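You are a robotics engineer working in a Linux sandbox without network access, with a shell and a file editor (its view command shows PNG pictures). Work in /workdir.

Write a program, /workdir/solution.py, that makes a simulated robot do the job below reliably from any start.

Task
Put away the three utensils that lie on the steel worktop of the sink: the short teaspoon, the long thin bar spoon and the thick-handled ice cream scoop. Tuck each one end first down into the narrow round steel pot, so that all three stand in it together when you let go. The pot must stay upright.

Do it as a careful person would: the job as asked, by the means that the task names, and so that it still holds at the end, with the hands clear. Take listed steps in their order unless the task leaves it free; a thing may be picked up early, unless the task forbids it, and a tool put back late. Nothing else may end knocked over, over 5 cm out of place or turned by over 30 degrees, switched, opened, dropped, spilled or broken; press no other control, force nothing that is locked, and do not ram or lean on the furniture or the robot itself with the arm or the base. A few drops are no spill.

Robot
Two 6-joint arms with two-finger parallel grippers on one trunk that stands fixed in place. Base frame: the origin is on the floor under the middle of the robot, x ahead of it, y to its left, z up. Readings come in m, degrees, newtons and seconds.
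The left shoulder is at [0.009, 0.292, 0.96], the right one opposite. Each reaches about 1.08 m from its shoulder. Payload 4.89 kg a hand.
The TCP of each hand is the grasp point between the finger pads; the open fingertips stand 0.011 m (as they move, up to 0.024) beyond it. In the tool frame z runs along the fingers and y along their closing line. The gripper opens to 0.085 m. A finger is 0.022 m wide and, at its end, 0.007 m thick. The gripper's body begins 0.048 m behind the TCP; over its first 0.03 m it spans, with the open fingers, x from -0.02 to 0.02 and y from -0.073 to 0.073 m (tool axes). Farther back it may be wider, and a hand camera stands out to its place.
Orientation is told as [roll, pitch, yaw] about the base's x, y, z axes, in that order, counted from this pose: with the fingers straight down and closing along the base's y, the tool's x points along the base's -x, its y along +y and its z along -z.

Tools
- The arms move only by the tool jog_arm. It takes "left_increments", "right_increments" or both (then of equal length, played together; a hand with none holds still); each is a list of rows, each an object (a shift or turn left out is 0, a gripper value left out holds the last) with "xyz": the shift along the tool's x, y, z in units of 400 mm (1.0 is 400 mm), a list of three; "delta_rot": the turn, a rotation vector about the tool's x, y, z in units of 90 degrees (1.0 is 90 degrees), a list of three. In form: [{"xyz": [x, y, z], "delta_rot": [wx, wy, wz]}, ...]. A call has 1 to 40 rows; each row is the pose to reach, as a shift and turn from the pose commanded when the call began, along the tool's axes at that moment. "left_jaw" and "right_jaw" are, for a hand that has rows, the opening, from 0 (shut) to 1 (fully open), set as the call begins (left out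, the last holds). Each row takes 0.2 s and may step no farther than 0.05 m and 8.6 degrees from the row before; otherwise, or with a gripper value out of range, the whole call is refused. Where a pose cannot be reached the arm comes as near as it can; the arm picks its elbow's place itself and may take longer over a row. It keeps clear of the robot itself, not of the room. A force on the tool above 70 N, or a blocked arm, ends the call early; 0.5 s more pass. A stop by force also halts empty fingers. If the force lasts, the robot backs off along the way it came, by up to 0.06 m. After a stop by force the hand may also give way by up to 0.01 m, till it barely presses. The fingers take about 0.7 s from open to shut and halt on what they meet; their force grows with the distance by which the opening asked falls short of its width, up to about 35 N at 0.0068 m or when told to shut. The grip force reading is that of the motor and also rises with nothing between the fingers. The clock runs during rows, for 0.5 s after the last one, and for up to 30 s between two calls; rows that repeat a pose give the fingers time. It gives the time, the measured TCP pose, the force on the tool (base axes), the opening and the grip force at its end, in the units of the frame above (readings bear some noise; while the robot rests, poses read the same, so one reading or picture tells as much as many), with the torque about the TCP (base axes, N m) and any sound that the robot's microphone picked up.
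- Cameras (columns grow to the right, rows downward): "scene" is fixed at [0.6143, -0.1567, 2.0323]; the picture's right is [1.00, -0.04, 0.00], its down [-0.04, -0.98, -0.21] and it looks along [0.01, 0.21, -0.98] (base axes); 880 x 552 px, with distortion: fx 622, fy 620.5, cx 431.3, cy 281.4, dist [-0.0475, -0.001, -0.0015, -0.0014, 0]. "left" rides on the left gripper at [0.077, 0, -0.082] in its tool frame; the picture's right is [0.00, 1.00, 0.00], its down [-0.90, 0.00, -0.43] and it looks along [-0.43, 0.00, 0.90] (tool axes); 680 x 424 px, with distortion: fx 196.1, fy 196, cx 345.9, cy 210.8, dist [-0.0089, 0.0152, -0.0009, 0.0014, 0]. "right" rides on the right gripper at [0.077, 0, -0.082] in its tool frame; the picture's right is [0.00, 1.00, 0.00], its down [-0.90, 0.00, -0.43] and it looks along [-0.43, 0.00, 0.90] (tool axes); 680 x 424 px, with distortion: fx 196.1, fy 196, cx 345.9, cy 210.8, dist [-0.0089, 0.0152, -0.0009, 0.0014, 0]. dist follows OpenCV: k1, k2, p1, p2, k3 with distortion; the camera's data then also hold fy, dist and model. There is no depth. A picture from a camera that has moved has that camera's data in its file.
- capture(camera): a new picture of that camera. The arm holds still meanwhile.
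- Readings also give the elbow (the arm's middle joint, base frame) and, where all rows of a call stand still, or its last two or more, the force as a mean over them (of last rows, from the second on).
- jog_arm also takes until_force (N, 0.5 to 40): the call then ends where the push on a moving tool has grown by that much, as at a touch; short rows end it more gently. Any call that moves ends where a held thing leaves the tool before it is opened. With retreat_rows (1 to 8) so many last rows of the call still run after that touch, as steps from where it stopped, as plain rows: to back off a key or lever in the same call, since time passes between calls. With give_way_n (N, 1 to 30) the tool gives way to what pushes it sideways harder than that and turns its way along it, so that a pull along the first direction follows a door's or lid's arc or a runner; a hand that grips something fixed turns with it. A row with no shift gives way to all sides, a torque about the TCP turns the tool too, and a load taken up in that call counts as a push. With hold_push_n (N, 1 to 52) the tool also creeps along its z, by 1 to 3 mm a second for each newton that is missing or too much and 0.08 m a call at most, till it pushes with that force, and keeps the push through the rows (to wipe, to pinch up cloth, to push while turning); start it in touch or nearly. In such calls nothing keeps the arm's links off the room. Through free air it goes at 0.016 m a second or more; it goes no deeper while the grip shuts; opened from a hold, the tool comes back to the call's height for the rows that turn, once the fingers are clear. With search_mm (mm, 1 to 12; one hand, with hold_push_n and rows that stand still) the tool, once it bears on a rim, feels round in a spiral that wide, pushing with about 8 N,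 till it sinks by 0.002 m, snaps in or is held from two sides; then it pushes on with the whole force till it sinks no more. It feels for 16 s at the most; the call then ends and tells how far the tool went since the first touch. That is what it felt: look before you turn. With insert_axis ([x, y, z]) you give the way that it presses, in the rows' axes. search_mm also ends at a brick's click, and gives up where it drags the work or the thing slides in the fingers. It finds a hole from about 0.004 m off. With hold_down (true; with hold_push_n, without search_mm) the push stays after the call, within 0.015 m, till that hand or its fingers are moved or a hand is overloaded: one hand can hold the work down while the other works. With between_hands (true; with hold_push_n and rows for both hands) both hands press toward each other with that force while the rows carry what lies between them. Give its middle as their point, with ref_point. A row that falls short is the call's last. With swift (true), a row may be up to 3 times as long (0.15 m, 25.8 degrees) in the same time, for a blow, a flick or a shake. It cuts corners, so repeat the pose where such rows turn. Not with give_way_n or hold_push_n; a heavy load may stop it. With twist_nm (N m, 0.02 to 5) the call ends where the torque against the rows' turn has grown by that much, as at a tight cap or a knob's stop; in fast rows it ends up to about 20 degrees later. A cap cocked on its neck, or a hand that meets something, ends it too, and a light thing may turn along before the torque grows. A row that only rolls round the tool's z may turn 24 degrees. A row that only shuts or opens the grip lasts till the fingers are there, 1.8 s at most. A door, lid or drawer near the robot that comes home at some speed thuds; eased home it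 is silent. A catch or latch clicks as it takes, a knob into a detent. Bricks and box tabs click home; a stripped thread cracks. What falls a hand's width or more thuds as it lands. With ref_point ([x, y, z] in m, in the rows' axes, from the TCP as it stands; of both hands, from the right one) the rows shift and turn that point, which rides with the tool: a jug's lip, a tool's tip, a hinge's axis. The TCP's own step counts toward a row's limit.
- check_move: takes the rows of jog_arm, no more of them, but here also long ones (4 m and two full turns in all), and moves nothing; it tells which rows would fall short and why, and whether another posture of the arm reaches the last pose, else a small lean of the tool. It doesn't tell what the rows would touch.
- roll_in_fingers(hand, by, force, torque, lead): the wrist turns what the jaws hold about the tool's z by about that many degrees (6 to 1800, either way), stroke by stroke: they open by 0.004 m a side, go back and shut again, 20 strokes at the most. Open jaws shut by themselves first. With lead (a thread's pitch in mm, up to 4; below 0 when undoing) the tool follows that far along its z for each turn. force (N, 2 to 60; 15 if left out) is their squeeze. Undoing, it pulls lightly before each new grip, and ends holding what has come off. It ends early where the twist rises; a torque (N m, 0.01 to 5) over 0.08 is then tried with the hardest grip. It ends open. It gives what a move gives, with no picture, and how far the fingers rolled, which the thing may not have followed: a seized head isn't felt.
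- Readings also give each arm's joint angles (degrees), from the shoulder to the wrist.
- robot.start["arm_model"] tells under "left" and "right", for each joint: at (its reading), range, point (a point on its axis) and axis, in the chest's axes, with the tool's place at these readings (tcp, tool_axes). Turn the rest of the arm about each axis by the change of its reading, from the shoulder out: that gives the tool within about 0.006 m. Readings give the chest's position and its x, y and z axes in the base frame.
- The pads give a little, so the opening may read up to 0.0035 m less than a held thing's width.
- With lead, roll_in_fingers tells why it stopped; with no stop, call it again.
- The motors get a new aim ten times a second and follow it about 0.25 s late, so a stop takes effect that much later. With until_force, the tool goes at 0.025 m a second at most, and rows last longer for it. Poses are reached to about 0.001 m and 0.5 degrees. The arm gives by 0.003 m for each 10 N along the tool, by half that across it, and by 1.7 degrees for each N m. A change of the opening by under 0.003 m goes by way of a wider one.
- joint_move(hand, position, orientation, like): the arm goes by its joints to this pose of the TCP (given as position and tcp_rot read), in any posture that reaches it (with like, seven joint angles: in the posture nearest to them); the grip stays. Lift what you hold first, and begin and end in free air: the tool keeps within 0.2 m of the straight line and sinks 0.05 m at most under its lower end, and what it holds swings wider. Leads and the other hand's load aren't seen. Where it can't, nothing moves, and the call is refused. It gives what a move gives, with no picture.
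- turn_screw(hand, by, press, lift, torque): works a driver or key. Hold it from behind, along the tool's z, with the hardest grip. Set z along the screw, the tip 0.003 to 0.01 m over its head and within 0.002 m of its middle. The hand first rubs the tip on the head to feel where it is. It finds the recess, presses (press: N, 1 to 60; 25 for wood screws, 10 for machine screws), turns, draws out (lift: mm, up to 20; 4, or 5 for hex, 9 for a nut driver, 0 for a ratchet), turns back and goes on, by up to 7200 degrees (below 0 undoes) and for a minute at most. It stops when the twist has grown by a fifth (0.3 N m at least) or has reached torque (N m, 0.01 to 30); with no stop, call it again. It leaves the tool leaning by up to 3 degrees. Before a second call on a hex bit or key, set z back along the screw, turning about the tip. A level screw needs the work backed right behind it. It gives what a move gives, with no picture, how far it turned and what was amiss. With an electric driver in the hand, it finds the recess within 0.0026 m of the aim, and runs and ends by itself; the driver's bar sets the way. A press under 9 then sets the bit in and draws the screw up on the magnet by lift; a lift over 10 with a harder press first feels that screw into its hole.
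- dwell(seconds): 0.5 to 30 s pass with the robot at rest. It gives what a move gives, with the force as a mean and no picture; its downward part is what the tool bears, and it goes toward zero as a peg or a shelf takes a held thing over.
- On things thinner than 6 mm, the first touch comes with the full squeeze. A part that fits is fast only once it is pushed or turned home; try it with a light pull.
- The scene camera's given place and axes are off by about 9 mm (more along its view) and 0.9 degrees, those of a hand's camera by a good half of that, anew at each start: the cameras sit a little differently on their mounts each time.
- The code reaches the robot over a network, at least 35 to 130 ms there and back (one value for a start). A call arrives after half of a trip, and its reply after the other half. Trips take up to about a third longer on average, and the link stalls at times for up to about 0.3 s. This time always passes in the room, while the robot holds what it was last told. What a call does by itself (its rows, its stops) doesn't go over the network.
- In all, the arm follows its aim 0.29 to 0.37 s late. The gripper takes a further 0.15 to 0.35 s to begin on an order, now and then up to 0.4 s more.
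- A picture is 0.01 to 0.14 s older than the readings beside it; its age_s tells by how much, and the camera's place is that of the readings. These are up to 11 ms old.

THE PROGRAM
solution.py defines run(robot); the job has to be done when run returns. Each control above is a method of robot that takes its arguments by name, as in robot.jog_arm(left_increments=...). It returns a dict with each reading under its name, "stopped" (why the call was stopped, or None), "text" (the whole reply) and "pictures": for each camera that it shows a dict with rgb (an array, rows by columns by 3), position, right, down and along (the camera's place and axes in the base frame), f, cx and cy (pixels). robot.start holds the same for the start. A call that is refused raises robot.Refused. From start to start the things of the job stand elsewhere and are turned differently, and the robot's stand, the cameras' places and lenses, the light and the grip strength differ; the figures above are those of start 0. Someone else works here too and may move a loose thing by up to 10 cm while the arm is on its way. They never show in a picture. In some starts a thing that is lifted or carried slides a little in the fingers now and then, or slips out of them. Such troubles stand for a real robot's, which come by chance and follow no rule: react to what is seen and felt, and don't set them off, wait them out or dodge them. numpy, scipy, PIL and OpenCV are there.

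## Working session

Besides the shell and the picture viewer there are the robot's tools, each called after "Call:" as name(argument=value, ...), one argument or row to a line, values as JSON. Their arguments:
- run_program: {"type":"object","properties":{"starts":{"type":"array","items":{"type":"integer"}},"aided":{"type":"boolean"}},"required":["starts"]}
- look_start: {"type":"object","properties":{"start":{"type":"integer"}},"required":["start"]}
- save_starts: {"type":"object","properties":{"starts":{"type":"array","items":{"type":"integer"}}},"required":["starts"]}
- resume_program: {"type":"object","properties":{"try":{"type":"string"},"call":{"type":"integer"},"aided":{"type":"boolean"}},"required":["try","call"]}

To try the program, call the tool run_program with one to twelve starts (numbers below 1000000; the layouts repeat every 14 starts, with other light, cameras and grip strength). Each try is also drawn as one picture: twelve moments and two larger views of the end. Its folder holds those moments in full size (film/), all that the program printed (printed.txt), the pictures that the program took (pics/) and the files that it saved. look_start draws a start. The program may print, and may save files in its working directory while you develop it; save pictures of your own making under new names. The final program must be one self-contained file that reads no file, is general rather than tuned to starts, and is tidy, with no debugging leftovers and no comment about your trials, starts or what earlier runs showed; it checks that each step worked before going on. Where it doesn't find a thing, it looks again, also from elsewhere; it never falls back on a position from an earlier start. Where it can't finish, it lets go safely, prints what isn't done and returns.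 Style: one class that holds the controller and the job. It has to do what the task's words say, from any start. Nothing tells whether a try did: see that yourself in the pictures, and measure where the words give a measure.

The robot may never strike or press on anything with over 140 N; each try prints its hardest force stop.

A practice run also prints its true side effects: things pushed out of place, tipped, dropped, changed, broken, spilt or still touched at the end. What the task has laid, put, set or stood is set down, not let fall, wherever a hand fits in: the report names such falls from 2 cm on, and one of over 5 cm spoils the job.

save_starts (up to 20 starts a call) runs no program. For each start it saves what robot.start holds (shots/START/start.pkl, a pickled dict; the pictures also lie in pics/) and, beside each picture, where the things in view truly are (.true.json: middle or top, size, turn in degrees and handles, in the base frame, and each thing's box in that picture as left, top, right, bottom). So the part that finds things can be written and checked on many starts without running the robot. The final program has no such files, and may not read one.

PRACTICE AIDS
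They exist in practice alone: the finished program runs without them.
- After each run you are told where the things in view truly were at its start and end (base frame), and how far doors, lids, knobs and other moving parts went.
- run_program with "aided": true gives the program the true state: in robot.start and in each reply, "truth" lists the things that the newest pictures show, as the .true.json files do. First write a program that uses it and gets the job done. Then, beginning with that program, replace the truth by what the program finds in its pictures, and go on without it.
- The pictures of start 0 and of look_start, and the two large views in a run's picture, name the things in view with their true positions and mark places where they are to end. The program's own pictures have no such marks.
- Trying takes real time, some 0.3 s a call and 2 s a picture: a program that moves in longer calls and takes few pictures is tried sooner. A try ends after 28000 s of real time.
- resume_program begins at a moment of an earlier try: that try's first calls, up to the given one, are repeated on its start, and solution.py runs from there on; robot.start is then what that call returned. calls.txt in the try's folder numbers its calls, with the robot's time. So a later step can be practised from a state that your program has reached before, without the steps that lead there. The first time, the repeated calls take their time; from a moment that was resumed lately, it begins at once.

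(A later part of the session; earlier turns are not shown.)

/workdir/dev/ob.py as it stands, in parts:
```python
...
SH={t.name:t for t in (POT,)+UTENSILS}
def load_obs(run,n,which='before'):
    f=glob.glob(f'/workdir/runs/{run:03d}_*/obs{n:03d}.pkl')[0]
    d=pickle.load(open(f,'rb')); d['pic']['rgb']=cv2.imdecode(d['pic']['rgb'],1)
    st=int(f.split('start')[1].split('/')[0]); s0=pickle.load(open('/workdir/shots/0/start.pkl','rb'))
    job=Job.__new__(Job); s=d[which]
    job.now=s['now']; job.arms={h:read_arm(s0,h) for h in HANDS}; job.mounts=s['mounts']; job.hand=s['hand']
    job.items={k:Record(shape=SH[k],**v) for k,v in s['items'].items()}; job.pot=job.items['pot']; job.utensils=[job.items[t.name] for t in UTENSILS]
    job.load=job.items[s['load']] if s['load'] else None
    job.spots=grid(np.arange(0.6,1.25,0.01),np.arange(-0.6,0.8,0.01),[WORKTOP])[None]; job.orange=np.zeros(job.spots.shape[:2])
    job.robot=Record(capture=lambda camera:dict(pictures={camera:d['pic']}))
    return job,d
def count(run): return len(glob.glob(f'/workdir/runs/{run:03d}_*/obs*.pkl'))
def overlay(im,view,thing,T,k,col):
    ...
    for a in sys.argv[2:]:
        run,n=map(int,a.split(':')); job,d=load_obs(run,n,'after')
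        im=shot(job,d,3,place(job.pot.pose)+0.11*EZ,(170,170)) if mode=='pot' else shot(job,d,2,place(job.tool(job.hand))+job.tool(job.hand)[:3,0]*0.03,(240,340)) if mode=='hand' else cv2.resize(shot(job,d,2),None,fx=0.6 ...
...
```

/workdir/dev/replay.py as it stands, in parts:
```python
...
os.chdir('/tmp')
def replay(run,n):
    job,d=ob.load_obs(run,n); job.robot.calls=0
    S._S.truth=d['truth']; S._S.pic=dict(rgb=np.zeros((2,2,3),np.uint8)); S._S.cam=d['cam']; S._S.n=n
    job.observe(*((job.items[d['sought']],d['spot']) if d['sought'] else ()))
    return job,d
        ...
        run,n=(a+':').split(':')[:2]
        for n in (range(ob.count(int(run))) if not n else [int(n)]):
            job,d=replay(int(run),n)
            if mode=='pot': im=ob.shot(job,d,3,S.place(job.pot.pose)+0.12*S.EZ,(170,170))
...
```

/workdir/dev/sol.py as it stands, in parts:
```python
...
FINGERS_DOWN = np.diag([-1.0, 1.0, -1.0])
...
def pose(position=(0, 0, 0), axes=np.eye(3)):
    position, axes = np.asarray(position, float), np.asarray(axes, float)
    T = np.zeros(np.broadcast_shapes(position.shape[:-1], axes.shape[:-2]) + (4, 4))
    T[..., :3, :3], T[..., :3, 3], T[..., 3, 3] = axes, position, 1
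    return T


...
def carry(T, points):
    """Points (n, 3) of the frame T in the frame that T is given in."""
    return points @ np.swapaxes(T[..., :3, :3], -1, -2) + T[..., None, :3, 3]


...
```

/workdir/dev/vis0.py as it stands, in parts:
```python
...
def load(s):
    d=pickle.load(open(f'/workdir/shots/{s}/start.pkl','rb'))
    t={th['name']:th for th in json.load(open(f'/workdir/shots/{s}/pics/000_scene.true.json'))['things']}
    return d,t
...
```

```bash
cd /workdir/dev; cat > t13.py <<'E'
import glob, pickle, sys, numpy as np
from sol import *
np.set_printoptions(precision=1, suppress=True, linewidth=200)
for run in sorted(sum((glob.glob(f'/workdir/runs/{a}*') for a in sys.argv[1:]), [])):
    print(run)
    for f in sorted(glob.glob(run + '/obs*.pkl')):
        o = pickle.load(open(f, 'rb')); b = o['after']
        if not b['load']: continue
        h = b['hand']; now = b['now']
        tool = pose(now[f'{h}_position'], Rotation.from_euler('xyz', now[f'{h}_tcp_rot'], degrees=True).as_matrix() @ FINGERS_DOWN)
        th = o['truth'].get(b['load'])
        if not th: print(f[-7:-4], b['load'], 'no truth'); continue
        c = carry(np.linalg.inv(tool), np.array([th['centre']]))[0] * 1000
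        z = {'t': .007, 'i': .013, 'b': .0035}[b['load'][0]]
        e0 = carry(o['before']['items'][b['load']]['pose'], np.array([[0, 0, z]]))[0] * 1000
        e = carry(b['items'][b['load']]['pose'], np.array([[0, 0, z]]))[0] * 1000
        print(f[-7:-4], f"{b['load'][:8]:8s} true c in tool", c, 'before', e0, 'after', e, 'gap', now[f'{h}_finger_gap'], 'tilt', th['tilt'], 'tool z', round(tool[2,3],3), 'el', round(np.degrees(np.arcsin(-tool[2,2]))))
E
python t13.py 005 006
```

```text
/workdir/runs/005_start2
004 ice crea true c in tool [28.2 -1.4 14.8] before [28.7 -0.  14.4] after [26.6  1.  20. ] gap 0.0185 tilt 0 tool z 0.975 el 86
005 ice crea true c in tool [28.4 -0.9 14.9] before [26.6  1.  20. ] after [25.  -2.  23.9] gap 0.0185 tilt 52 tool z 1.133 el 40
006 ice crea true c in tool [28.4 -1.5 14.9] before [25.  -2.  23.9] after [21.7 -0.1 22.5] gap 0.0185 tilt 62 tool z 1.146 el 32
010 teaspoon true c in tool [45.5  0.1 29.4] before [43.5  0.  28.4] after [41.   0.3 29.6] gap 0.0282 tilt 1 tool z 0.975 el 78
011 teaspoon true c in tool [45.8  0.1 28.3] before [41.   0.3 29.6] after [40.8  0.1 29.9] gap 0.0282 tilt 12 tool z 1.086 el 90
012 teaspoon true c in tool [45.7  0.2 28.9] before [40.8  0.1 29.9] after [41.   0.8 30.9] gap 0.0282 tilt 76 tool z 1.143 el 26
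016 bar spoo true c in tool [-57.1   0.   21.2] before [-54.7  -0.   21.5] after [-54.7  -0.   21.5] gap 0.0039 tilt 1 tool z 0.975 el 90
017 bar spoo true c in tool [-56.8  -0.   21. ] before [-54.7  -0.   21.5] after [-54.7  -0.   21.5] gap 0.0039 tilt 21 tool z 1.071 el 70
018 bar spoo true c in tool [-57.3  -0.1  21.7] before [-54.7  -0.   21.5] after [-54.7  -0.   21.5] gap 0.0039 tilt 20 tool z 1.103 el 70
019 bar spoo true c in tool [-57.1  -0.5  21.5] before [-54.7  -0.   21.5] after [-54.7  -0.   21.5] gap 0.0039 tilt 34 tool z 1.224 el 55
020 bar spoo true c in tool [-57.2   0.   21.4] before [-54.7  -0.   21.5] after [-55.2  -0.9  26.6] gap 0.0039 tilt 48 tool z 1.238 el 40
/workdir/runs/006_start0
003 ice crea true c in tool [-26.8   0.   11.3] before [-27.7  -0.   11.8] after [-29.8   0.8  19.7] gap 0.0179 tilt 1 tool z 0.973 el 90
008 ice crea true c in tool [27.5 -0.  19.4] before [28.1  3.2 18.9] after [49.   2.9 29.6] gap 0.0186 tilt 2 tool z 0.979 el 75
009 ice crea true c in tool [28.1 -0.3 19.5] before [49.   2.9 29.6] after [49.   2.9 29.6] gap 0.0186 tilt 36 tool z 1.132 el 40
010 ice crea true c in tool [27.3  0.2 20.3] before [49.   2.9 29.6] after [49.   2.9 29.6] gap 0.0186 tilt 70 tool z 1.135 el 40
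011 ice crea true c in tool [27.4 -1.1 21.2] before [49.   2.9 29.6] after [49.   2.9 29.6] gap 0.0186 tilt 30 tool z 1.238 el 40
012 ice crea true c in tool [27.  -1.3 20.9] before [49.   2.9 29.6] after [49.   2.9 29.6] gap 0.0186 tilt 12 tool z 1.22 el 55
013 ice crea true c in tool [27.9 -1.1 20.9] before [49.   2.9 29.6] after [49.   2.9 29.6] gap 0.0186 tilt 30 tool z 1.133 el 40
014 ice crea true c in tool [27.7 -0.9 21.2] before [49.   2.9 29.6] after [50.8  2.5 40.8] gap 0.0186 tilt 73 tool z 1.134 el 40
015 ice crea true c in tool [27.5 -1.9 20.9] before [50.8  2.5 40.8] after [41.5  2.2 36. ] gap 0.0186 tilt 62 tool z 1.167 el 24
019 ice crea true c in tool [27.1 -0.  18.3] before [28.7  3.1 18.4] after [30.2  1.6 18.4] gap 0.0185 tilt 1 tool z 0.978 el 76
020 ice crea true c in tool [27.2 -0.4 18. ] before [30.2  1.6 18.4] after [22.3  0.9 23.4] gap 0.0185 tilt 40 tool z 1.135 el 40
021 ice crea true c in tool [27.1  0.4 18.8] before [22.3  0.9 23.4] after [21.1  0.4 23.6] gap 0.0185 tilt 70 tool z 1.143 el 24
026 teaspoon true c in tool [45.3  0.9 28.6] before [44.1  0.  28.9] after [18.4 -0.3 62.4] gap 0.0285 tilt 0 tool z 0.976 el 78
027 teaspoon true c in tool [45.4  1.3 29.4] before [18.4 -0.3 62.4] after [18.5  0.1 62.3] gap 0.0285 tilt 34 tool z 1.104 el 55
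/workdir/runs/006_start3
003 ice crea true c in tool [27.1 -0.  14.3] before [28.2  0.  14.5] after [30.6  0.4 14.7] gap 0.0185 tilt 0 tool z 0.976 el 86
004 ice crea true c in tool [27.4 -0.6 15.1] before [30.6  0.4 14.7] after [29.9 -0.2 14.8] gap 0.0185 tilt 51 tool z 1.129 el 40
005 ice crea true c in tool [27.6  0.2 15.4] before [29.9 -0.2 14.8] after [29.7  0.2 14.2] gap 0.0185 tilt 76 tool z 1.143 el 18
009 teaspoon true c in tool [41.3  0.7  0.2] before [42.6 -0.  -0. ] after [42.3 -0.2  0.8] gap 0.0283 tilt 0 tool z 0.977 el 62
012 teaspoon true c in tool [46.3 -1.  29.1] before [44.2  0.  29.3] after [17.9 -0.2 64.8] gap 0.0285 tilt 5 tool z 0.976 el 78
013 teaspoon true c in tool [46.  -0.1 28.7] before [17.9 -0.2 64.8] after [18.1 -0.4 65. ] gap 0.0285 tilt 12 tool z 1.085 el 90
014 teaspoon true c in tool [46.5 -0.4 28.9] before [18.1 -0.4 65. ] after [18.   0.2 64.8] gap 0.0285 tilt 28 tool z 1.16 el 75
018 bar spoo true c in tool [-55.2  -0.4  21.1] before [-54.3  -0.   21.6] after [-54.3  -0.   21.6] gap 0.0042 tilt 1 tool z 0.975 el 90
019 bar spoo true c in tool [-55.3  -0.2  21.8] before [-54.3  -0.   21.6] after [-54.6   0.4  21.7] gap 0.0042 tilt 36 tool z 1.115 el 55
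020 bar spoo true c in tool [-55.2  -0.4  21.6] before [-54.6   0.4  21.7] after [-54.6   0.4  21.7] gap 0.0042 tilt 73 tool z 1.221 el 17
021 bar spoo true c in tool [-55.2  -0.1  20.9] before [-54.6   0.4  21.7] after [-54.6   0.4  21.7] gap 0.0042 tilt 52 tool z 1.115 el 40
022 bar spoo true c in tool [-54.8  -0.1  21.1] before [-54.6   0.4  21.7] after [-54.6   0.6  21.7] gap 0.0042 tilt 36 tool z 1.127 el 55
023 bar spoo true c in tool [-54.9  -0.   21.2] before [-54.6   0.6  21.7] after [-54.6   0.6  21.7] gap 0.0042 tilt 69 tool z 1.22 el 21
026 bar spoo true c in tool [-31.    0.3  21.8] before [-30.4  -0.   21.5] after [-30.4  -0.   21.5] gap 0.0041 tilt 0 tool z 0.975 el 90
027 bar spoo true c in tool [-30.6   0.3  21.6] before [-30.4  -0.   21.5] after [-30.    0.2  21.2] gap 0.0041 tilt 35 tool z 1.115 el 55
028 bar spoo true c in tool [-30.6  -0.8  21.6] before [-30.    0.2  21.2] after [-29.9   0.5  21. ] gap 0.0041 tilt 72 tool z 1.198 el 18
029 bar spoo true c in tool [-30.5  -0.5  21. ] before [-29.9   0.5  21. ] after [-7.4  0.5  9.4] gap 0.0041 tilt 51 tool z 1.116 el 40
032 bar spoo true c in tool [-55.   -0.4  21.2] before [-55.4   0.   21.3] after [-55.1  -0.1  22. ] gap 0.0038 tilt 0 tool z 0.974 el 90
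033 bar spoo true c in tool [-55.1   0.5  20.9] before [-55.1  -0.1  22. ] after [-55.1  -0.1  22. ] gap 0.0038 tilt 35 tool z 1.13 el 55
034 bar spoo true c in tool [-54.6  -0.4  20.7] before [-55.1  -0.1  22. ] after [-54.7  -0.3  21.8] gap 0.0038 tilt 34 tool z 1.134 el 55
035 bar spoo true c in tool [-54.8  -0.   21.3] before [-54.7  -0.3  21.8] after [-54.7  -0.3  21.8] gap 0.0038 tilt 76 tool z 1.212 el 14
/workdir/runs/006_start6
006 ice crea true c in tool [27.1 -1.  14.7] before [28.4 -0.  14.2] after [29.7 -0.8 15.1] gap 0.0186 tilt 4 tool z 0.976 el 86
007 ice crea true c in tool [27.8 -1.6 14.5] before [29.7 -0.8 15.1] after [30.3 -2.2 15.2] gap 0.0186 tilt 46 tool z 1.116 el 40
008 ice crea true c in tool [26.7 -1.  14.7] before [30.3 -2.2 15.2] after [30.2 -2.2 15.2] gap 0.0186 tilt 69 tool z 1.145 el 26
013 teaspoon true c in tool [44.8  0.1 29.2] before [43.8  0.  29. ] after [41.5 -0.4 29.6] gap 0.0285 tilt 0 tool z 0.976 el 78
014 teaspoon true c in tool [44.9 -0.6 29.1] before [41.5 -0.4 29.6] after [41.6 -0.5 29.8] gap 0.0285 tilt 25 tool z 1.067 el 55
015 teaspoon true c in tool [44.5 -0.2 29.2] before [41.6 -0.5 29.8] after [41.5 -0.  29.5] gap 0.0285 tilt 79 tool z 1.141 el 23
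019 bar spoo true c in tool [-55.6   0.1  21.6] before [-54.7  -0.   21.5] after [-54.2  -0.5  21.5] gap 0.0041 tilt 0 tool z 0.974 el 90
022 bar spoo true c in tool [58.9 -0.3 21.6] before [55.3  0.  21.5] after [55.3  0.  22. ] gap 0.0041 tilt 0 tool z 0.974 el 90
025 bar spoo true c in tool [58.6 -0.1 20.7] before [54.4 -0.  21.1] after [54.7  0.  21.3] gap 0.0038 tilt 0 tool z 0.975 el 90
028 bar spoo true c in tool [57.1  0.2 21.3] before [54.8 -0.  21.7] after [55.4  0.  22. ] gap 0.0039 tilt 0 tool z 0.975 el 90
031 bar spoo true c in tool [57.  -0.2 21.2] before [54.8 -0.  21.3] after [53.8 -0.1 21.3] gap 0.0042 tilt 0 tool z 0.974 el 90
034 bar spoo true c in tool [56.9  0.1 21.2] before [54.9 -0.  21.3] after [54.2  0.  21.4] gap 0.0039 tilt 0 tool z 0.975 el 90
037 bar spoo true c in tool [57.6  0.7 21.1] before [55.  -0.  21.1] after [54. -0. 21.] gap 0.0039 tilt 0 tool z 0.975 el 90
040 bar spoo true c in tool [57.3  0.4 21.5] before [55.  -0.  21.6] after [55.1 -0.1 21.8] gap 0.0039 tilt 0 tool z 0.974 el 90
/workdir/runs/006_start8
003 ice crea true c in tool [26.7 -0.4 20.6] before [27.8  3.2 17.9] after [29.7  3.6 18.9] gap 0.0187 tilt 4 tool z 0.979 el 76
004 ice crea true c in tool [27.1 -0.9 20.7] before [29.7  3.6 18.9] after [29.7  3.6 18.9] gap 0.0187 tilt 42 tool z 1.135 el 40
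005 ice crea true c in tool [27.5 -0.6 20.3] before [29.7  3.6 18.9] after [29.7  3.6 18.9] gap 0.0187 tilt 21 tool z 1.079 el 55
006 ice crea true c in tool [27.6 -0.7 21. ] before [29.7  3.6 18.9] after [30.3  5.2 18.8] gap 0.0187 tilt 34 tool z 1.218 el 40
007 ice crea true c in tool [26.5 -0.2 21.5] before [30.3  5.2 18.8] after [30.3  5.2 18.8] gap 0.0187 tilt 73 tool z 1.144 el 20
008 ice crea true c in tool [26.4 -0.6 21.3] before [30.3  5.2 18.8] after [9.9 4.2 2.4] gap 0.0187 tilt 42 tool z 1.133 el 40
011 ice crea true c in tool [26.8  0.9 15.1] before [28.3  0.  14.2] after [28.7  1.1 13.6] gap 0.0181 tilt 1 tool z 0.975 el 86
012 ice crea true c in tool [27.2  0.3 14.6] before [28.7  1.1 13.6] after [29.7  0.8 13.8] gap 0.0181 tilt 36 tool z 1.128 el 55
013 ice crea true c in tool [27.7  0.6 14.9] before [29.7  0.8 13.8] after [30.4  0.2 14. ] gap 0.0181 tilt 73 tool z 1.144 el 21
034 teaspoon true c in tool [40.7 -0.1 26.5] before [44.5 -0.  28.7] after [39.5  0.2 29. ] gap 0.0285 tilt 177 tool z 0.976 el 78
035 teaspoon true c in tool [40.6  0.1 26.6] before [39.5  0.2 29. ] after [38.5  0.8 29.5] gap 0.0285 tilt 138 tool z 1.13 el 55
036 teaspoon true c in tool [40.7  3.9 31.8] before [38.5  0.8 29.5] after [19.5  1.2 62.9] gap 0.0285 tilt 94 tool z 1.138 el 19
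```

```bash
cd /workdir; echo == 8; cut -c1-230 runs/006_start8/printed.txt | sed -n '38,125p' | grep -v "^  obs0\(1[7-9]\|2[0-9]\)"; echo == 0;  cut -c1-230 runs/006_start0/printed.txt | sed -n '62,110p'
```

```text
== 8
  plan cost 0.6 lean 26 dir -46 tool az 14 el 16 v [-16, 12, 13, -17, 5, -5] end [0.772 0.24  1.032]
    [53] t=135.9 rows 7 pos [0.7933, 0.2238, 1.1276] F [-0.4, 0.0, -1.7] gap 0.0181 ::  
    [54] t=143.4 rows 34 pos [0.7751, 0.2376, 1.041] F [0.0, -0.1, -1.5] gap 0.0181 ::  
    [55] t=146.4 rows 12 pos [0.7714, 0.2402, 1.0304] F [0.6, -0.5, 0.3] gap 0.0181 :: stopped in row 12 (left hand): the force on the tool changed by as muc 
LET GO standing [55]
  obs014 [59] t=156.8 left pot:l* d[-1, -1, 0] e3 | bar:l* d[-1, 2, -1] yaw+1 el-0/0 e3 | scoop:s* d[-1, 1, -8] yaw+1 el62/70 | teaspoon:l e8  p0.84 b0.88 Si0.64
PICK teaspoon left (0.046, 12, False) cost 0.1 t=156.8
  obs015 [62] t=174.1 left pot:l e3 | bar:l e3 | scoop:s | teaspoon:l e8  t0.49
the teaspoon is not where it was
  obs016 [64] t=176.5 left pot:l e3 | bar:l e3 | scoop:s | teaspoon:l* d[34, 249, -1] yaw-18 el-0/13 e4  t0.45
PICK teaspoon left (0.046, 15, True) cost 0.2 t=176.5
the teaspoon is not where it was
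PICK teaspoon left (0.046, 12, False) cost 0.1 t=204.1
    [77] t=217.3 rows 7 pos [0.8868, 0.3363, 0.9473] F [0.1, -0.3, 0.4] gap 0.049 ::  
    [78] t=220.1 rows 12 pos [0.8893, 0.3384, 0.933] F [0.5, 0.1, 1.3] gap 0.049 :: stopped in row 11 (left hand): the force on the tool changed by as muc 
    [82] t=227.8 rows 8 pos [0.888, 0.3376, 0.9759] F [-0.1, 0.0, 0.3] gap 0.0 :: stopped in row 8 (left hand): the held thing left the tool; the comman 
the teaspoon slipped out
PICK teaspoon left (0.046, 12, False) cost 0.1 t=230.7
the teaspoon is not where it was
PICK teaspoon left (0.046, 12, False) cost 0.1 t=243.8
the teaspoon is not where it was
PICK teaspoon left (0.046, 12, False) cost 0.1 t=256.5
  obs030 [100] t=265.3 left pot:l e3 | bar:l e3 | scoop:s | teaspoon:l e2  t0.52
the teaspoon is not where it was
  obs031 [102] t=267.8 left pot:l e3 | bar:l e3 | scoop:s | teaspoon:l* d[2, 2, -1] yaw+0 el-0/176 e2  t0.70
PICK teaspoon left (0.046, 12, False) cost 0.1 t=267.8
  obs032 [104] t=274.2 left pot:l e3 | bar:l e3 | scoop:s | teaspoon:l* d[3, 2, -1] yaw-0 el-0/176 e2  t0.47
  obs033 [106] t=276.6 left pot:l e3 | bar:l e3 | scoop:s | teaspoon:l* d[3, 2, -1] yaw+0 el-0/176 e2  t0.53
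    [107] t=279.3 rows 7 pos [0.8474, 0.3677, 0.9465] F [-0.1, 0.4, 0.4] gap 0.0483 ::  
    [108] t=282.6 rows 12 pos [0.8509, 0.3694, 0.9331] F [1.1, -0.2, 0.5] gap 0.0483 :: stopped in row 12 (left hand): the force on the tool changed by as muc 
  obs034 [112] t=288.4 left pot:l e3 | bar:l e3 | scoop:s | teaspoon:h* d[0, -1, -3] yaw+0 el-8/177  Ht0.79[-6, 6, 8]
  width 0.0285
  plan cost 1.6 lean 17 dir 86 tool az 30 el 18 v [-21, -18, -19, 10, -17, -4] end [0.7246 0.2675 1.0268]
  obs035 [114] t=296.2 left pot:l* d[1, -1, 0] e3 | bar:l e3 | scoop:s* d[-2, -4, -4] yaw-11 el59/70 | teaspoon:h* d[3, 0, -1] yaw+3 el21/138  Ht0.52[-1, 0, 0] p0.89 Si0.57
  plan cost 1.9 lean 16 dir 83 tool az 30 el 18 v [-23, -16, -20, 9, -18, -6] end [0.7259 0.2661 1.0268]
  obs036 [117] t=303.5 left pot:l* d[3, 4, 0] e3 | bar:l e3 | scoop:s | teaspoon:h* d[30, 20, 10] yaw+101 el52/94  Ht0.52[6, 9, -51] p0.65
  plan cost 1.9 lean 15 dir 84 tool az 2 el 66 v [-23, -16, -20, 9, -18, -7] end [0.7346 0.281  1.0463]
    [119] t=310.0 rows 7 pos [0.7402, 0.2891, 1.1429] F [0.1, 1.1, -0.2] gap 0.0285 ::  
    [120] t=317.3 rows 33 pos [0.7352, 0.2819, 1.0537] F [1.1, -0.1, 0.1] gap 0.0285 ::  
    [121] t=319.9 rows 10 pos [0.7338, 0.281, 1.0447] F [0.3, -0.2, -0.6] gap 0.0285 :: stopped in row 10 (left hand): the force on the tool changed by as muc 
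LET GO standing [121]
  obs037 [125] t=326.2 left pot:l* d[1, 1, 0] e3 | bar:l e3 | scoop:s* d[-2, 1, -3] yaw-9 el61/70 | teaspoon:s* d[359, -484, 969] yaw-15 el63/13  p0.87 Si0.62 St0.83
no way into the pot for the bar spoon
no way into the pot for the bar spoon
no way into the pot for the bar spoon
no way into the pot for the bar spoon
no way into the pot for the bar spoon
no way into the pot for the bar spoon
no way into the pot for the bar spoon
no way into the pot for the bar spoon
END t 353.5 cpu 92 {'pot': 'lying', 'bar spoon': 'lying', 'ice cream scoop': 'standing', 'teaspoon': 'standing'}
== 0
LET GO standing [82]
  obs022 [87] t=230.5 left pot:l* d[-2, 0, 0] e3 | bar:l* d[-1, 2, -1] yaw+0 el0/0 e3 | scoop:s* d[0, 1, -3] yaw-1 el58/60 | teaspoon:l e35  p0.89 b0.81 Si0.73
  obs023 [89] t=235.7 left pot:l e3 | bar:l e3 | scoop:s | teaspoon:l* d[-1, -1, 0] yaw+0 el0/0 e2  t0.91
PICK teaspoon left (0.046, 12, False) cost 0.1 t=235.7
  obs024 [92] t=250.2 left pot:l e3 | bar:l e3 | scoop:s | teaspoon:l* d[0, 1, 0] yaw+0 el0/0 e2  t0.84
  obs025 [94] t=252.2 left pot:l e3 | bar:l e3 | scoop:s | teaspoon:l* d[0, 1, 0] yaw+0 el0/0 e2  t0.83
    [95] t=254.4 rows 7 pos [0.7212, 0.3446, 0.9464] F [-0.4, -0.4, -0.3] gap 0.0487 ::  
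    [96] t=257.4 rows 12 pos [0.7233, 0.3423, 0.933] F [-0.5, -0.6, 1.2] gap 0.0487 :: stopped in row 12 (left hand): the force on the tool changed by as muc 
  obs026 [100] t=262.8 left pot:l e3 | bar:l e3 | scoop:s | teaspoon:h* d[-11, 16, -39] yaw+1 el48/0  Ht0.85[-1, 5, -48]
  width 0.0285
  plan cost 2.3 lean 13 dir 126 tool az -20 el 54 v [-6, -27, -18, -10, -9, -16] end [ 0.8103 -0.1104  1.0434]
  obs027 [102] t=269.2 left pot:l* d[-1, 1, 0] e3 | bar:l* d[1, 2, -1] yaw-0 el0/0 e4 | scoop:s* d[-4, 4, -6] yaw+4 el62/60 | teaspoon:h* d[6, 27, -32] yaw+31 el37/34  Ht0.76[0, 0, 0] p0.71 b0.83 Si0.56
  plan cost 2.6 lean 12 dir 136 tool az -20 el 54 v [-2, -28, -17, -14, -5, -19] end [ 0.8123 -0.1139  1.0435]
the teaspoon slipped out
  obs028 [105] t=284.4 left pot:l* d[-2, -1, 0] e2 | bar:l* d[0, -2, -1] yaw-0 el0/6 e3 | scoop:s | teaspoon:l* d[0, 0, -3] yaw+3 el-0/175 e2  p0.81 b0.77 t0.70
the teaspoon is out of reach
the teaspoon is out of reach
the teaspoon is out of reach
the teaspoon is out of reach
the teaspoon is out of reach
the teaspoon is out of reach
the teaspoon is out of reach
no way into the pot for the bar spoon
no way into the pot for the bar spoon
no way into the pot for the bar spoon
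no way into the pot for the bar spoon
no way into the pot for the bar spoon
no way into the pot for the bar spoon
no way into the pot for the bar spoon
no way into the pot for the bar spoon
END t 320.2 cpu 94 {'pot': 'lying', 'bar spoon': 'lying', 'ice cream scoop': 'standing', 'teaspoon': 'lying'}
```

```bash
cd /workdir/dev; python - <<'E'
import pickle
d=pickle.load(open('/workdir/runs/006_start3/obs014.pkl','rb'))
for k,v in d['truth'].items(): print(v)
E
cat ../shots/0/*scene*.true.json | head -c 1500; echo; cat fake.py; cat t8.py; tail -25 ../runs/006_start8/printed.txt | cut -c1-50 | tail -3; ls ../runs/006_start8 | head -30
```

```text
{'name': 'ice cream scoop', 'centre': [0.682, 0.063, 1.0], 'size': [0.19, 0.048, 0.026], 'yaw': -83.0, 'tilt': 115, 'foot_top_z': [0.907, 1.093], 'handles': [[0.68, 0.082, 0.962]]}
{'name': 'steel spoon pot', 'centre': [0.685, 0.081, 0.96], 'size': [0.072, 0.072, 0.1], 'yaw': 56.0, 'tilt': 0, 'foot_top_z': [0.91, 1.01]}
{'name': 'teaspoon', 'centre': [0.666, 0.046, 1.121], 'size': [0.14, 0.029, 0.014], 'yaw': 33.0, 'tilt': 28, 'foot_top_z': [1.082, 1.16], 'handles': [[0.652, 0.037, 1.112]]}
{'name': 'bar spoon', 'centre': [0.634, -0.153, 0.914], 'size': [0.29, 0.024, 0.007], 'yaw': 98.0, 'tilt': 0, 'foot_top_z': [0.91, 0.917], 'handles': [[0.64, -0.196, 0.913]]}
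{'name': 'spray bottle trigger', 'centre': [0.988, -0.27, 1.135], 'handles': [[0.985, -0.264, 1.13]], 'moves': 'turns', 'axis': [-0.94, -0.34, 0.0], 'pivot': [0.989, -0.274, 1.158], 'now': -0.0, 'shut_open': [0.0, 20.0]}
{'name': 'steel spoon pot', 'centre': [0.685, 0.081, 0.96], 'size': [0.072, 0.072, 0.1], 'yaw': 56.0, 'tilt': 0, 'foot_top_z': [0.91, 1.01]}

import sys,time,os; sys.path[:0]=['/workdir/dev','/workdir']
os.chdir('/tmp')
import solution as S
from solution import *
from vis0 import load
class Fake:
    class Refused(Exception): pass
    def __init__(s,start):
        s.start,s.t=load(start); s.now={k:v for k,v in s.start.items() if k!='pictures'}
        s.arms={h:read_arm(s.start,h) for h in HANDS}; s.job=None; s.minz=9
    def jog_arm(s,**k):
        h='left' if 'left_increments' in k else 'right'; rows=k[h+'_increments']; assert 1<=len(rows)<=40
        T0=s.job.tool(h); Ts=np.stack([T0]+[T0@pose(np.array(r.get('xyz',[0,0,0]))*0.4)@turned(np.array(r.get('delta_rot',[0,0,0]))*90*DEG) for r in rows])
        assert np.linalg.norm(np.diff(place(Ts),axis=0),axis=1).max()<0.05
        assert Rotation.from_matrix(np.swapaxes(Ts[:-1,:3,:3],1,2)@Ts[1:,:3,:3]).magnitude().max()<8.6*DEG
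        q,sl=joints_for(s.arms[h],Ts); 
        if sl.min()<-5*DEG: print('   !!! slack',sl.min()/DEG)
        n=dict(s.now); n['stopped']=None; n['text']=''; n['time']=round(n['time']+0.2*len(rows)+0.6,1)
        n[h+'_position']=place(Ts[-1]).round(4).tolist(); n[h+'_tcp_rot']=Rotation.from_matrix(Ts[-1,:3,:3]@FINGERS_DOWN).as_euler('xyz',degrees=True).round(1).tolist()
        n[h+'_joint angles']=np.insert(q[-1]/DEG,2,0).tolist()
        if h+'_jaw' in k: n[h+'_finger_gap']=k[h+'_jaw']*0.085 if k[h+'_jaw']>0 else s.width
        s.now=n; return n
    def capture(s,camera): return dict(pictures=s.start['pictures'])
def observe(self,sought=None,spot=None,contents=False):
    eye=place(self.tool(self.hand)@pose(HAND_CAMERA))
    for k,it in self.items.items():
        it.shown=True
        if it.state in('lying','missing'):
            t=fake.t['steel spoon pot' if k=='pot' else k]
            if k not in fake.fixed: it.pose=lying(t['centre'][0],t['centre'][1],0 if k=='pot' else np.radians(t['yaw'])); fake.fixed.add(k); it.state='lying'
            d=eye-place(it.pose)-(0.1*EZ if k=='pot' else 0); it.error=min(it.error,0.012*(d@d)/d[2])
Job.observe=observe
pu=Job.pick_up
def pick_up(self,item,hand,hold): fake.width=hold.width; return pu(self,item,hand,hold)
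Job.pick_up=pick_up
tr=Job.travel
def travel(self,goal,gap=None,legs=None):
    legs=legs or self.route(goal,gap); t=self.now['time']
    if legs:
        T=np.concatenate([l(np.linspace(0,1,30)) for l in legs]); f=free_space(self.arms[self.hand],T,gap or self.gap(self.hand),self.room(),self.load)[0]
    tr(self,goal,gap,legs)
    if V: print(f'   travel {self.hand} legs {len(legs)} {self.now["time"]-t:.1f}s free {f[0]:.3f} {f.min():.3f} {f[-1]:.3f} to',place(goal),'z',goal[:3,2].round(2))
Job.travel=travel
S._Robot.jog_arm=lambda s,**k:s.r.jog_arm(**k)
V=os.environ.get('V')
for st in map(int,sys.argv[1:]):
    print('=== start',st); t0=time.process_time()
    fake=Fake(st); fake.fixed=set(); job=Job(S._Robot(fake)); fake.job=job
    job.run(); print('END',job.now['time'],{k:v.state for k,v in job.items.items()},'cpu',round(time.process_time()-t0))
import sys,time; sys.path.insert(0,'dev')
from sol import *
from vis0 import load
np.set_printoptions(precision=3,suppress=True,linewidth=200)
def truth_pose(t): return lying(t['centre'][0],t['centre'][1],np.radians(t['yaw']))
order={'s':(SCOOP,TEASPOON,BAR_SPOON),'t':(TEASPOON,SCOOP,BAR_SPOON)}[sys.argv[1]]
for s in map(int,sys.argv[2:]):
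    d,t=load(s); arms={h:read_arm(d,h) for h in HANDS}
    places=np.dstack([*np.meshgrid(np.arange(0.55,1.3,0.01),np.arange(-0.7,0.9,0.01)),np.full((160,75),WORKTOP)])
    votes=sum(orange_votes(make_view(p),places) for p in d['pictures'].values())
    b=places.reshape(-1,3)[votes.argmax()]
    pot=np.r_[t['steel spoon pot']['centre'][:2],WORKTOP]
    P={th.name:truth_pose(t[th.name]) for th in UTENSILS}
    print('start',s,'pot',pot,'bottle',b)
    for th in order:
        t0=time.time()
        room=Record(posts=[TAP_ZONE,(b,0.085,WORKTOP+0.29)],pot=pot,balls=[(carry(P[o.name],o.balls),o.radii) for o in UTENSILS if o is not th])
        res=[];cache={}
        for h in HANDS:
            for hold in holds_for_pot(th):
                c=grasp_cost(arms[h],P[th.name]@hold.tool,hold.width,room)
                k=(h,hold.kind)
                if k not in cache and (np.isfinite(c) or hold.kind[1]==th.tilts[0]): cache[k]=plan_insertion(arms[h],Record(shape=th,pose=np.linalg.inv(hold.tool)),hold.width,room)
                if k in cache: res.append((float(c)+cache[k].cost,float(c),cache[k].cost,h,hold,cache[k]))
        res.sort(key=lambda r:(r[0],r[2]))
        r=res[0]; pl=r[5]
        sh=min((float(grasp_cost(arms[h],P[th.name]@hold.tool,hold.width,room)),h,hold.kind) for h in HANDS for hold in holds_for_shifting(th))
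        if np.isfinite(pl.cost):
            P[th.name]=pl.way[0]; al=(pl.way[0]@th.spine)[:3,0]; z=(pl.way[0]@r[4].tool)[:3,2]
            print(f'  {th.name[:8]:8} {r[3]:5} {r[4].kind} pick {r[1]:.1f} put {r[2]:.1f} lean {np.degrees(np.arccos(al[2])):.0f} dir {np.degrees(azimuth(al)):.0f} tool az {np.degrees(azimuth(z)):.0f} el {np.degrees(np.arcsin(-z[2])):.0f}',pl.values*1000//1,'shift',sh if not np.isfinite(r[1]) else '',f'{time.time()-t0:.1f}s')
        else: print('  ',th.name,'NO PUT',sh)
no way into the pot for the bar spoon
no way into the pot for the bar spoon
END t 353.5 cpu 92 {'pot': 'lying', 'bar spoon': '
calls.txt
film
film.png
obs000.pkl
obs001.pkl
obs002.pkl
obs003.pkl
obs004.pkl
obs005.pkl
obs006.pkl
obs007.pkl
obs008.pkl
obs009.pkl
obs010.pkl
obs011.pkl
obs012.pkl
obs013.pkl
obs014.pkl
obs015.pkl
obs016.pkl
obs017.pkl
obs018.pkl
obs019.pkl
obs020.pkl
obs021.pkl
obs022.pkl
obs023.pkl
obs024.pkl
obs025.pkl
obs026.pklcat: '../shots/0/*scene*.true.json': No such file or directory
```

```bash
cd /workdir/dev; python - <<'E'
import re
s=open('ob.py').read()
s=s.replace("""def load_obs(run,n,which='before'):
    f=glob.glob(f'/workdir/runs/{run:03d}_*/obs{n:03d}.pkl')[0]""","""def folder(run):
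    r,_,s=str(run).partition('.')
    return glob.glob(f'/workdir/runs/{int(r):03d}_start{s or "*"}')[0]
def load_obs(run,n,which='before'):
    f=f'{folder(run)}/obs{int(n):03d}.pkl'""")
s=s.replace("def count(run): return len(glob.glob(f'/workdir/runs/{run:03d}_*/obs*.pkl'))","def count(run): return len(glob.glob(f'{folder(run)}/obs*.pkl'))")
s=s.replace("run,n=map(int,a.split(':'));","run,n=a.split(':');")
open('ob.py','w').write(s)
s=open('replay.py').read()
s=s.replace("ob.count(int(run))","ob.count(run)").replace("replay(int(run),n)","replay(run,n)")
open('replay.py','w').write(s)
E
python ob.py hand 6.3:11 6.3:12 6.3:13 6.3:14 6.0:26 6.0:27 6.8:34 6.8:36
```

```text
(no output)
```

View /workdir/m0.png

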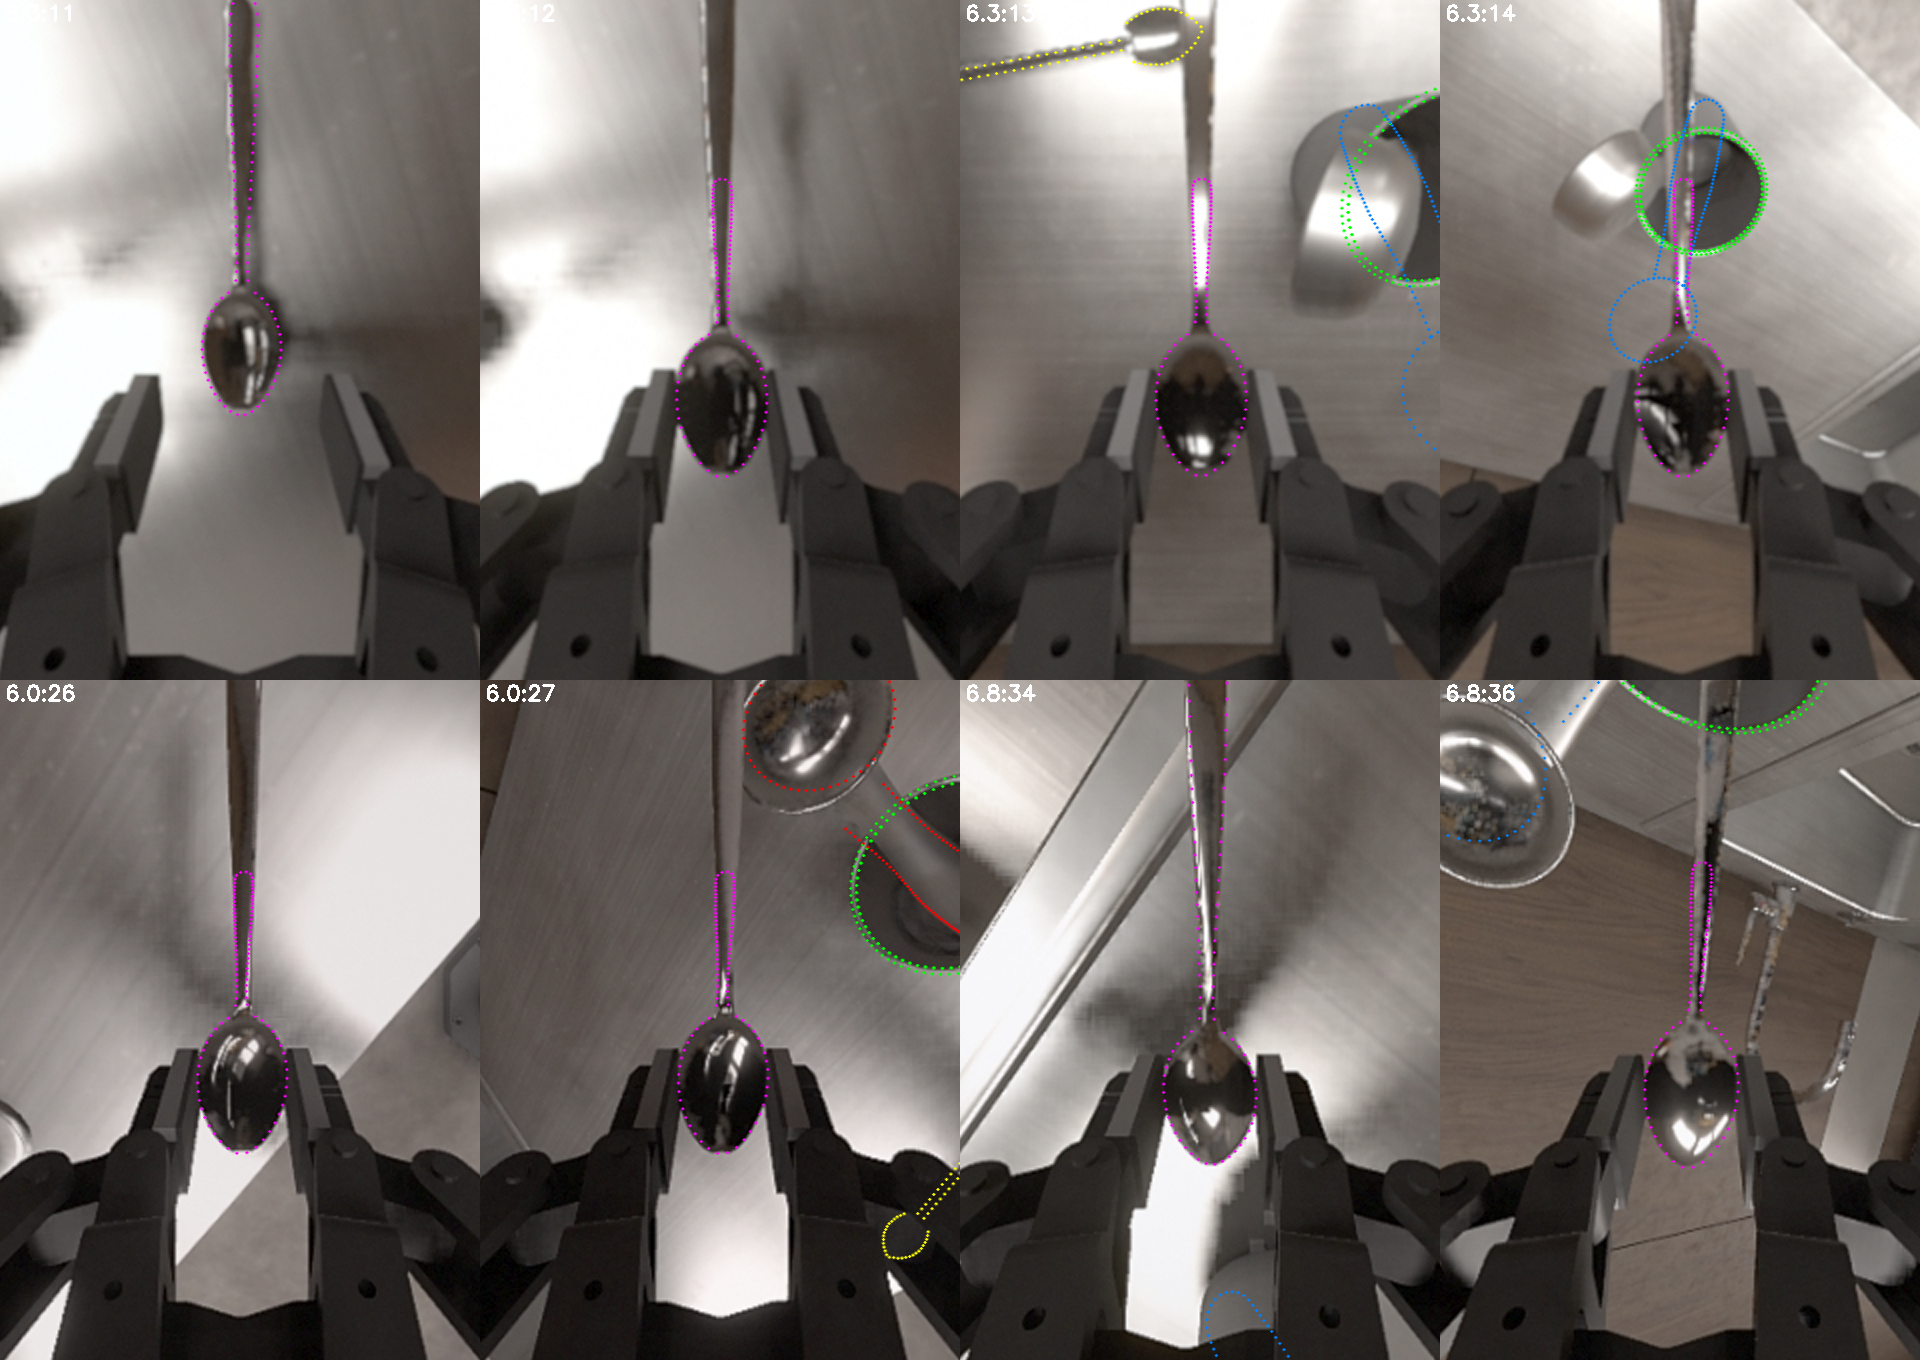

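```bash
cd /workdir; cut -c1-200 runs/006_start8/printed.txt | grep "^  obs0\(1[5-9]\|2[0-9]\)"; sed -n '76,84p' runs/006_start8/calls.txt | cut -c1-200; sed -n '101,106p' runs/006_start0/calls.txt | cut -c1-200; cd dev; python - <<'E'
import pickle
for n in range(14,27):
    d=pickle.load(open(f'/workdir/runs/006_start8/obs{n:03d}.pkl','rb')); print(n,d['truth'].get('teaspoon'))
E
python ob.py full 6.8:15 6.8:22 6.8:23 6.8:24
```

```text
  obs015 [62] t=174.1 left pot:l e3 | bar:l e3 | scoop:s | teaspoon:l e8  t0.49
  obs016 [64] t=176.5 left pot:l e3 | bar:l e3 | scoop:s | teaspoon:l* d[34, 249, -1] yaw-18 el-0/13 e4  t0.45
  obs017 [66] t=186.5 left pot:l e3 | bar:l e3 | scoop:s | teaspoon:l e4  t0.48
  obs018 [68] t=192.8 left pot:l e3 | bar:l e3 | scoop:s | teaspoon:l einf  t0.41
  obs019 [72] t=204.1 left pot:l e3 | bar:l e3 | scoop:s | teaspoon:l* d[4, 0, -1] yaw-0 el-0/13 e2  t0.55
  obs020 [74] t=212.8 left pot:l e3 | bar:l e3 | scoop:s | teaspoon:l* d[0, -1, -1] yaw-0 el-0/13 e2  t0.66
  obs021 [76] t=214.8 left pot:l e3 | bar:l e3 | scoop:s | teaspoon:l* d[0, 0, -1] yaw-0 el-0/13 e2  t0.61
  obs022 [84] t=230.7 left pot:l e3 | bar:l e3 | scoop:s | teaspoon:l* d[3, 1, -1] yaw-2 el-0/176 e2  t0.67
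  obs023 [86] t=237.6 left pot:l e3 | bar:l e3 | scoop:s | teaspoon:l* d[1, 1, -1] yaw-0 el-0/176 e2  t0.50
  obs024 [88] t=240.1 left pot:l e3 | bar:l e3 | scoop:s | teaspoon:l e2  t0.53
  obs025 [90] t=243.8 left pot:l e3 | bar:l e3 | scoop:s | teaspoon:l* d[1, 1, -1] yaw-4 el-0/176 e2  t0.62
  obs026 [92] t=250.4 left pot:l e3 | bar:l e3 | scoop:s | teaspoon:l* d[1, 1, -1] yaw-0 el-0/176 e2  t0.51
  obs027 [94] t=252.9 left pot:l e3 | bar:l e3 | scoop:s | teaspoon:l e2  t0.53
  obs028 [96] t=256.5 left pot:l e3 | bar:l e3 | scoop:s | teaspoon:l* d[0, 0, -1] yaw-4 el-0/176 e2  t0.63
  obs029 [98] t=262.8 left pot:l e3 | bar:l e3 | scoop:s | teaspoon:l* d[3, -3, -1] yaw-5 el-0/176 e2  t0.49
76 214.9 s capture
77 217.3 s jog_arm
78 220.1 s jog_arm
79 221.7 s jog_arm
80 222.8 s jog_arm
81 225.0 s jog_arm
82 227.8 s jog_arm
83 230.7 s jog_arm
84 230.8 s capture
101 269.2 s jog_arm
102 269.2 s capture
103 278.1 s jog_arm
104 284.4 s jog_arm
105 284.5 s capture
106 320.2 s jog_arm
14 {'name': 'teaspoon', 'centre': [0.916, 0.379, 0.918], 'size': [0.14, 0.029, 0.014], 'yaw': -124.0, 'tilt': 13, 'foot_top_z': [0.906, 0.931], 'handles': [[0.927, 0.395, 0.919]]}
15 {'name': 'teaspoon', 'centre': [0.916, 0.379, 0.918], 'size': [0.14, 0.029, 0.014], 'yaw': -124.0, 'tilt': 13, 'foot_top_z': [0.906, 0.931], 'handles': [[0.927, 0.395, 0.919]]}
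16 {'name': 'teaspoon', 'centre': [0.916, 0.379, 0.918], 'size': [0.14, 0.029, 0.014], 'yaw': -124.0, 'tilt': 13, 'foot_top_z': [0.906, 0.931], 'handles': [[0.927, 0.395, 0.919]]}
17 {'name': 'teaspoon', 'centre': [0.916, 0.379, 0.918], 'size': [0.14, 0.029, 0.014], 'yaw': -124.0, 'tilt': 13, 'foot_top_z': [0.906, 0.931], 'handles': [[0.927, 0.395, 0.919]]}
18 {'name': 'teaspoon', 'centre': [0.916, 0.379, 0.918], 'size': [0.14, 0.029, 0.014], 'yaw': -124.0, 'tilt': 13, 'foot_top_z': [0.906, 0.931], 'handles': [[0.927, 0.395, 0.919]]}
19 {'name': 'teaspoon', 'centre': [0.916, 0.379, 0.918], 'size': [0.14, 0.029, 0.014], 'yaw': -124.0, 'tilt': 13, 'foot_top_z': [0.906, 0.931], 'handles': [[0.927, 0.395, 0.919]]}
20 {'name': 'teaspoon', 'centre': [0.916, 0.379, 0.918], 'size': [0.14, 0.029, 0.014], 'yaw': -124.0, 'tilt': 13, 'foot_top_z': [0.906, 0.931], 'handles': [[0.927, 0.395, 0.919]]}
21 {'name': 'teaspoon', 'centre': [0.916, 0.379, 0.918], 'size': [0.14, 0.029, 0.014], 'yaw': -124.0, 'tilt': 13, 'foot_top_z': [0.906, 0.931], 'handles': [[0.927, 0.395, 0.919]]}
22 {'name': 'teaspoon', 'centre': [0.885, 0.397, 0.918], 'size': [0.14, 0.029, 0.014], 'yaw': -142.0, 'tilt': 176, 'foot_top_z': [0.907, 0.929], 'handles': [[0.9, 0.408, 0.919]]}
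23 {'name': 'teaspoon', 'centre': [0.885, 0.397, 0.918], 'size': [0.14, 0.029, 0.014], 'yaw': -142.0, 'tilt': 176, 'foot_top_z': [0.907, 0.929], 'handles': [[0.9, 0.408, 0.919]]}
24 {'name': 'teaspoon', 'centre': [0.885, 0.397, 0.918], 'size': [0.14, 0.029, 0.014], 'yaw': -142.0, 'tilt': 176, 'foot_top_z': [0.907, 0.929], 'handles': [[0.9, 0.408, 0.919]]}
25 {'name': 'teaspoon', 'centre': [0.885, 0.397, 0.918], 'size': [0.14, 0.029, 0.014], 'yaw': -142.0, 'tilt': 176, 'foot_top_z': [0.907, 0.929], 'handles': [[0.9, 0.408, 0.919]]}
26 {'name': 'teaspoon', 'centre': [0.885, 0.397, 0.918], 'size': [0.14, 0.029, 0.014], 'yaw': -142.0, 'tilt': 176, 'foot_top_z': [0.907, 0.929], 'handles': [[0.9, 0.408, 0.919]]}
```

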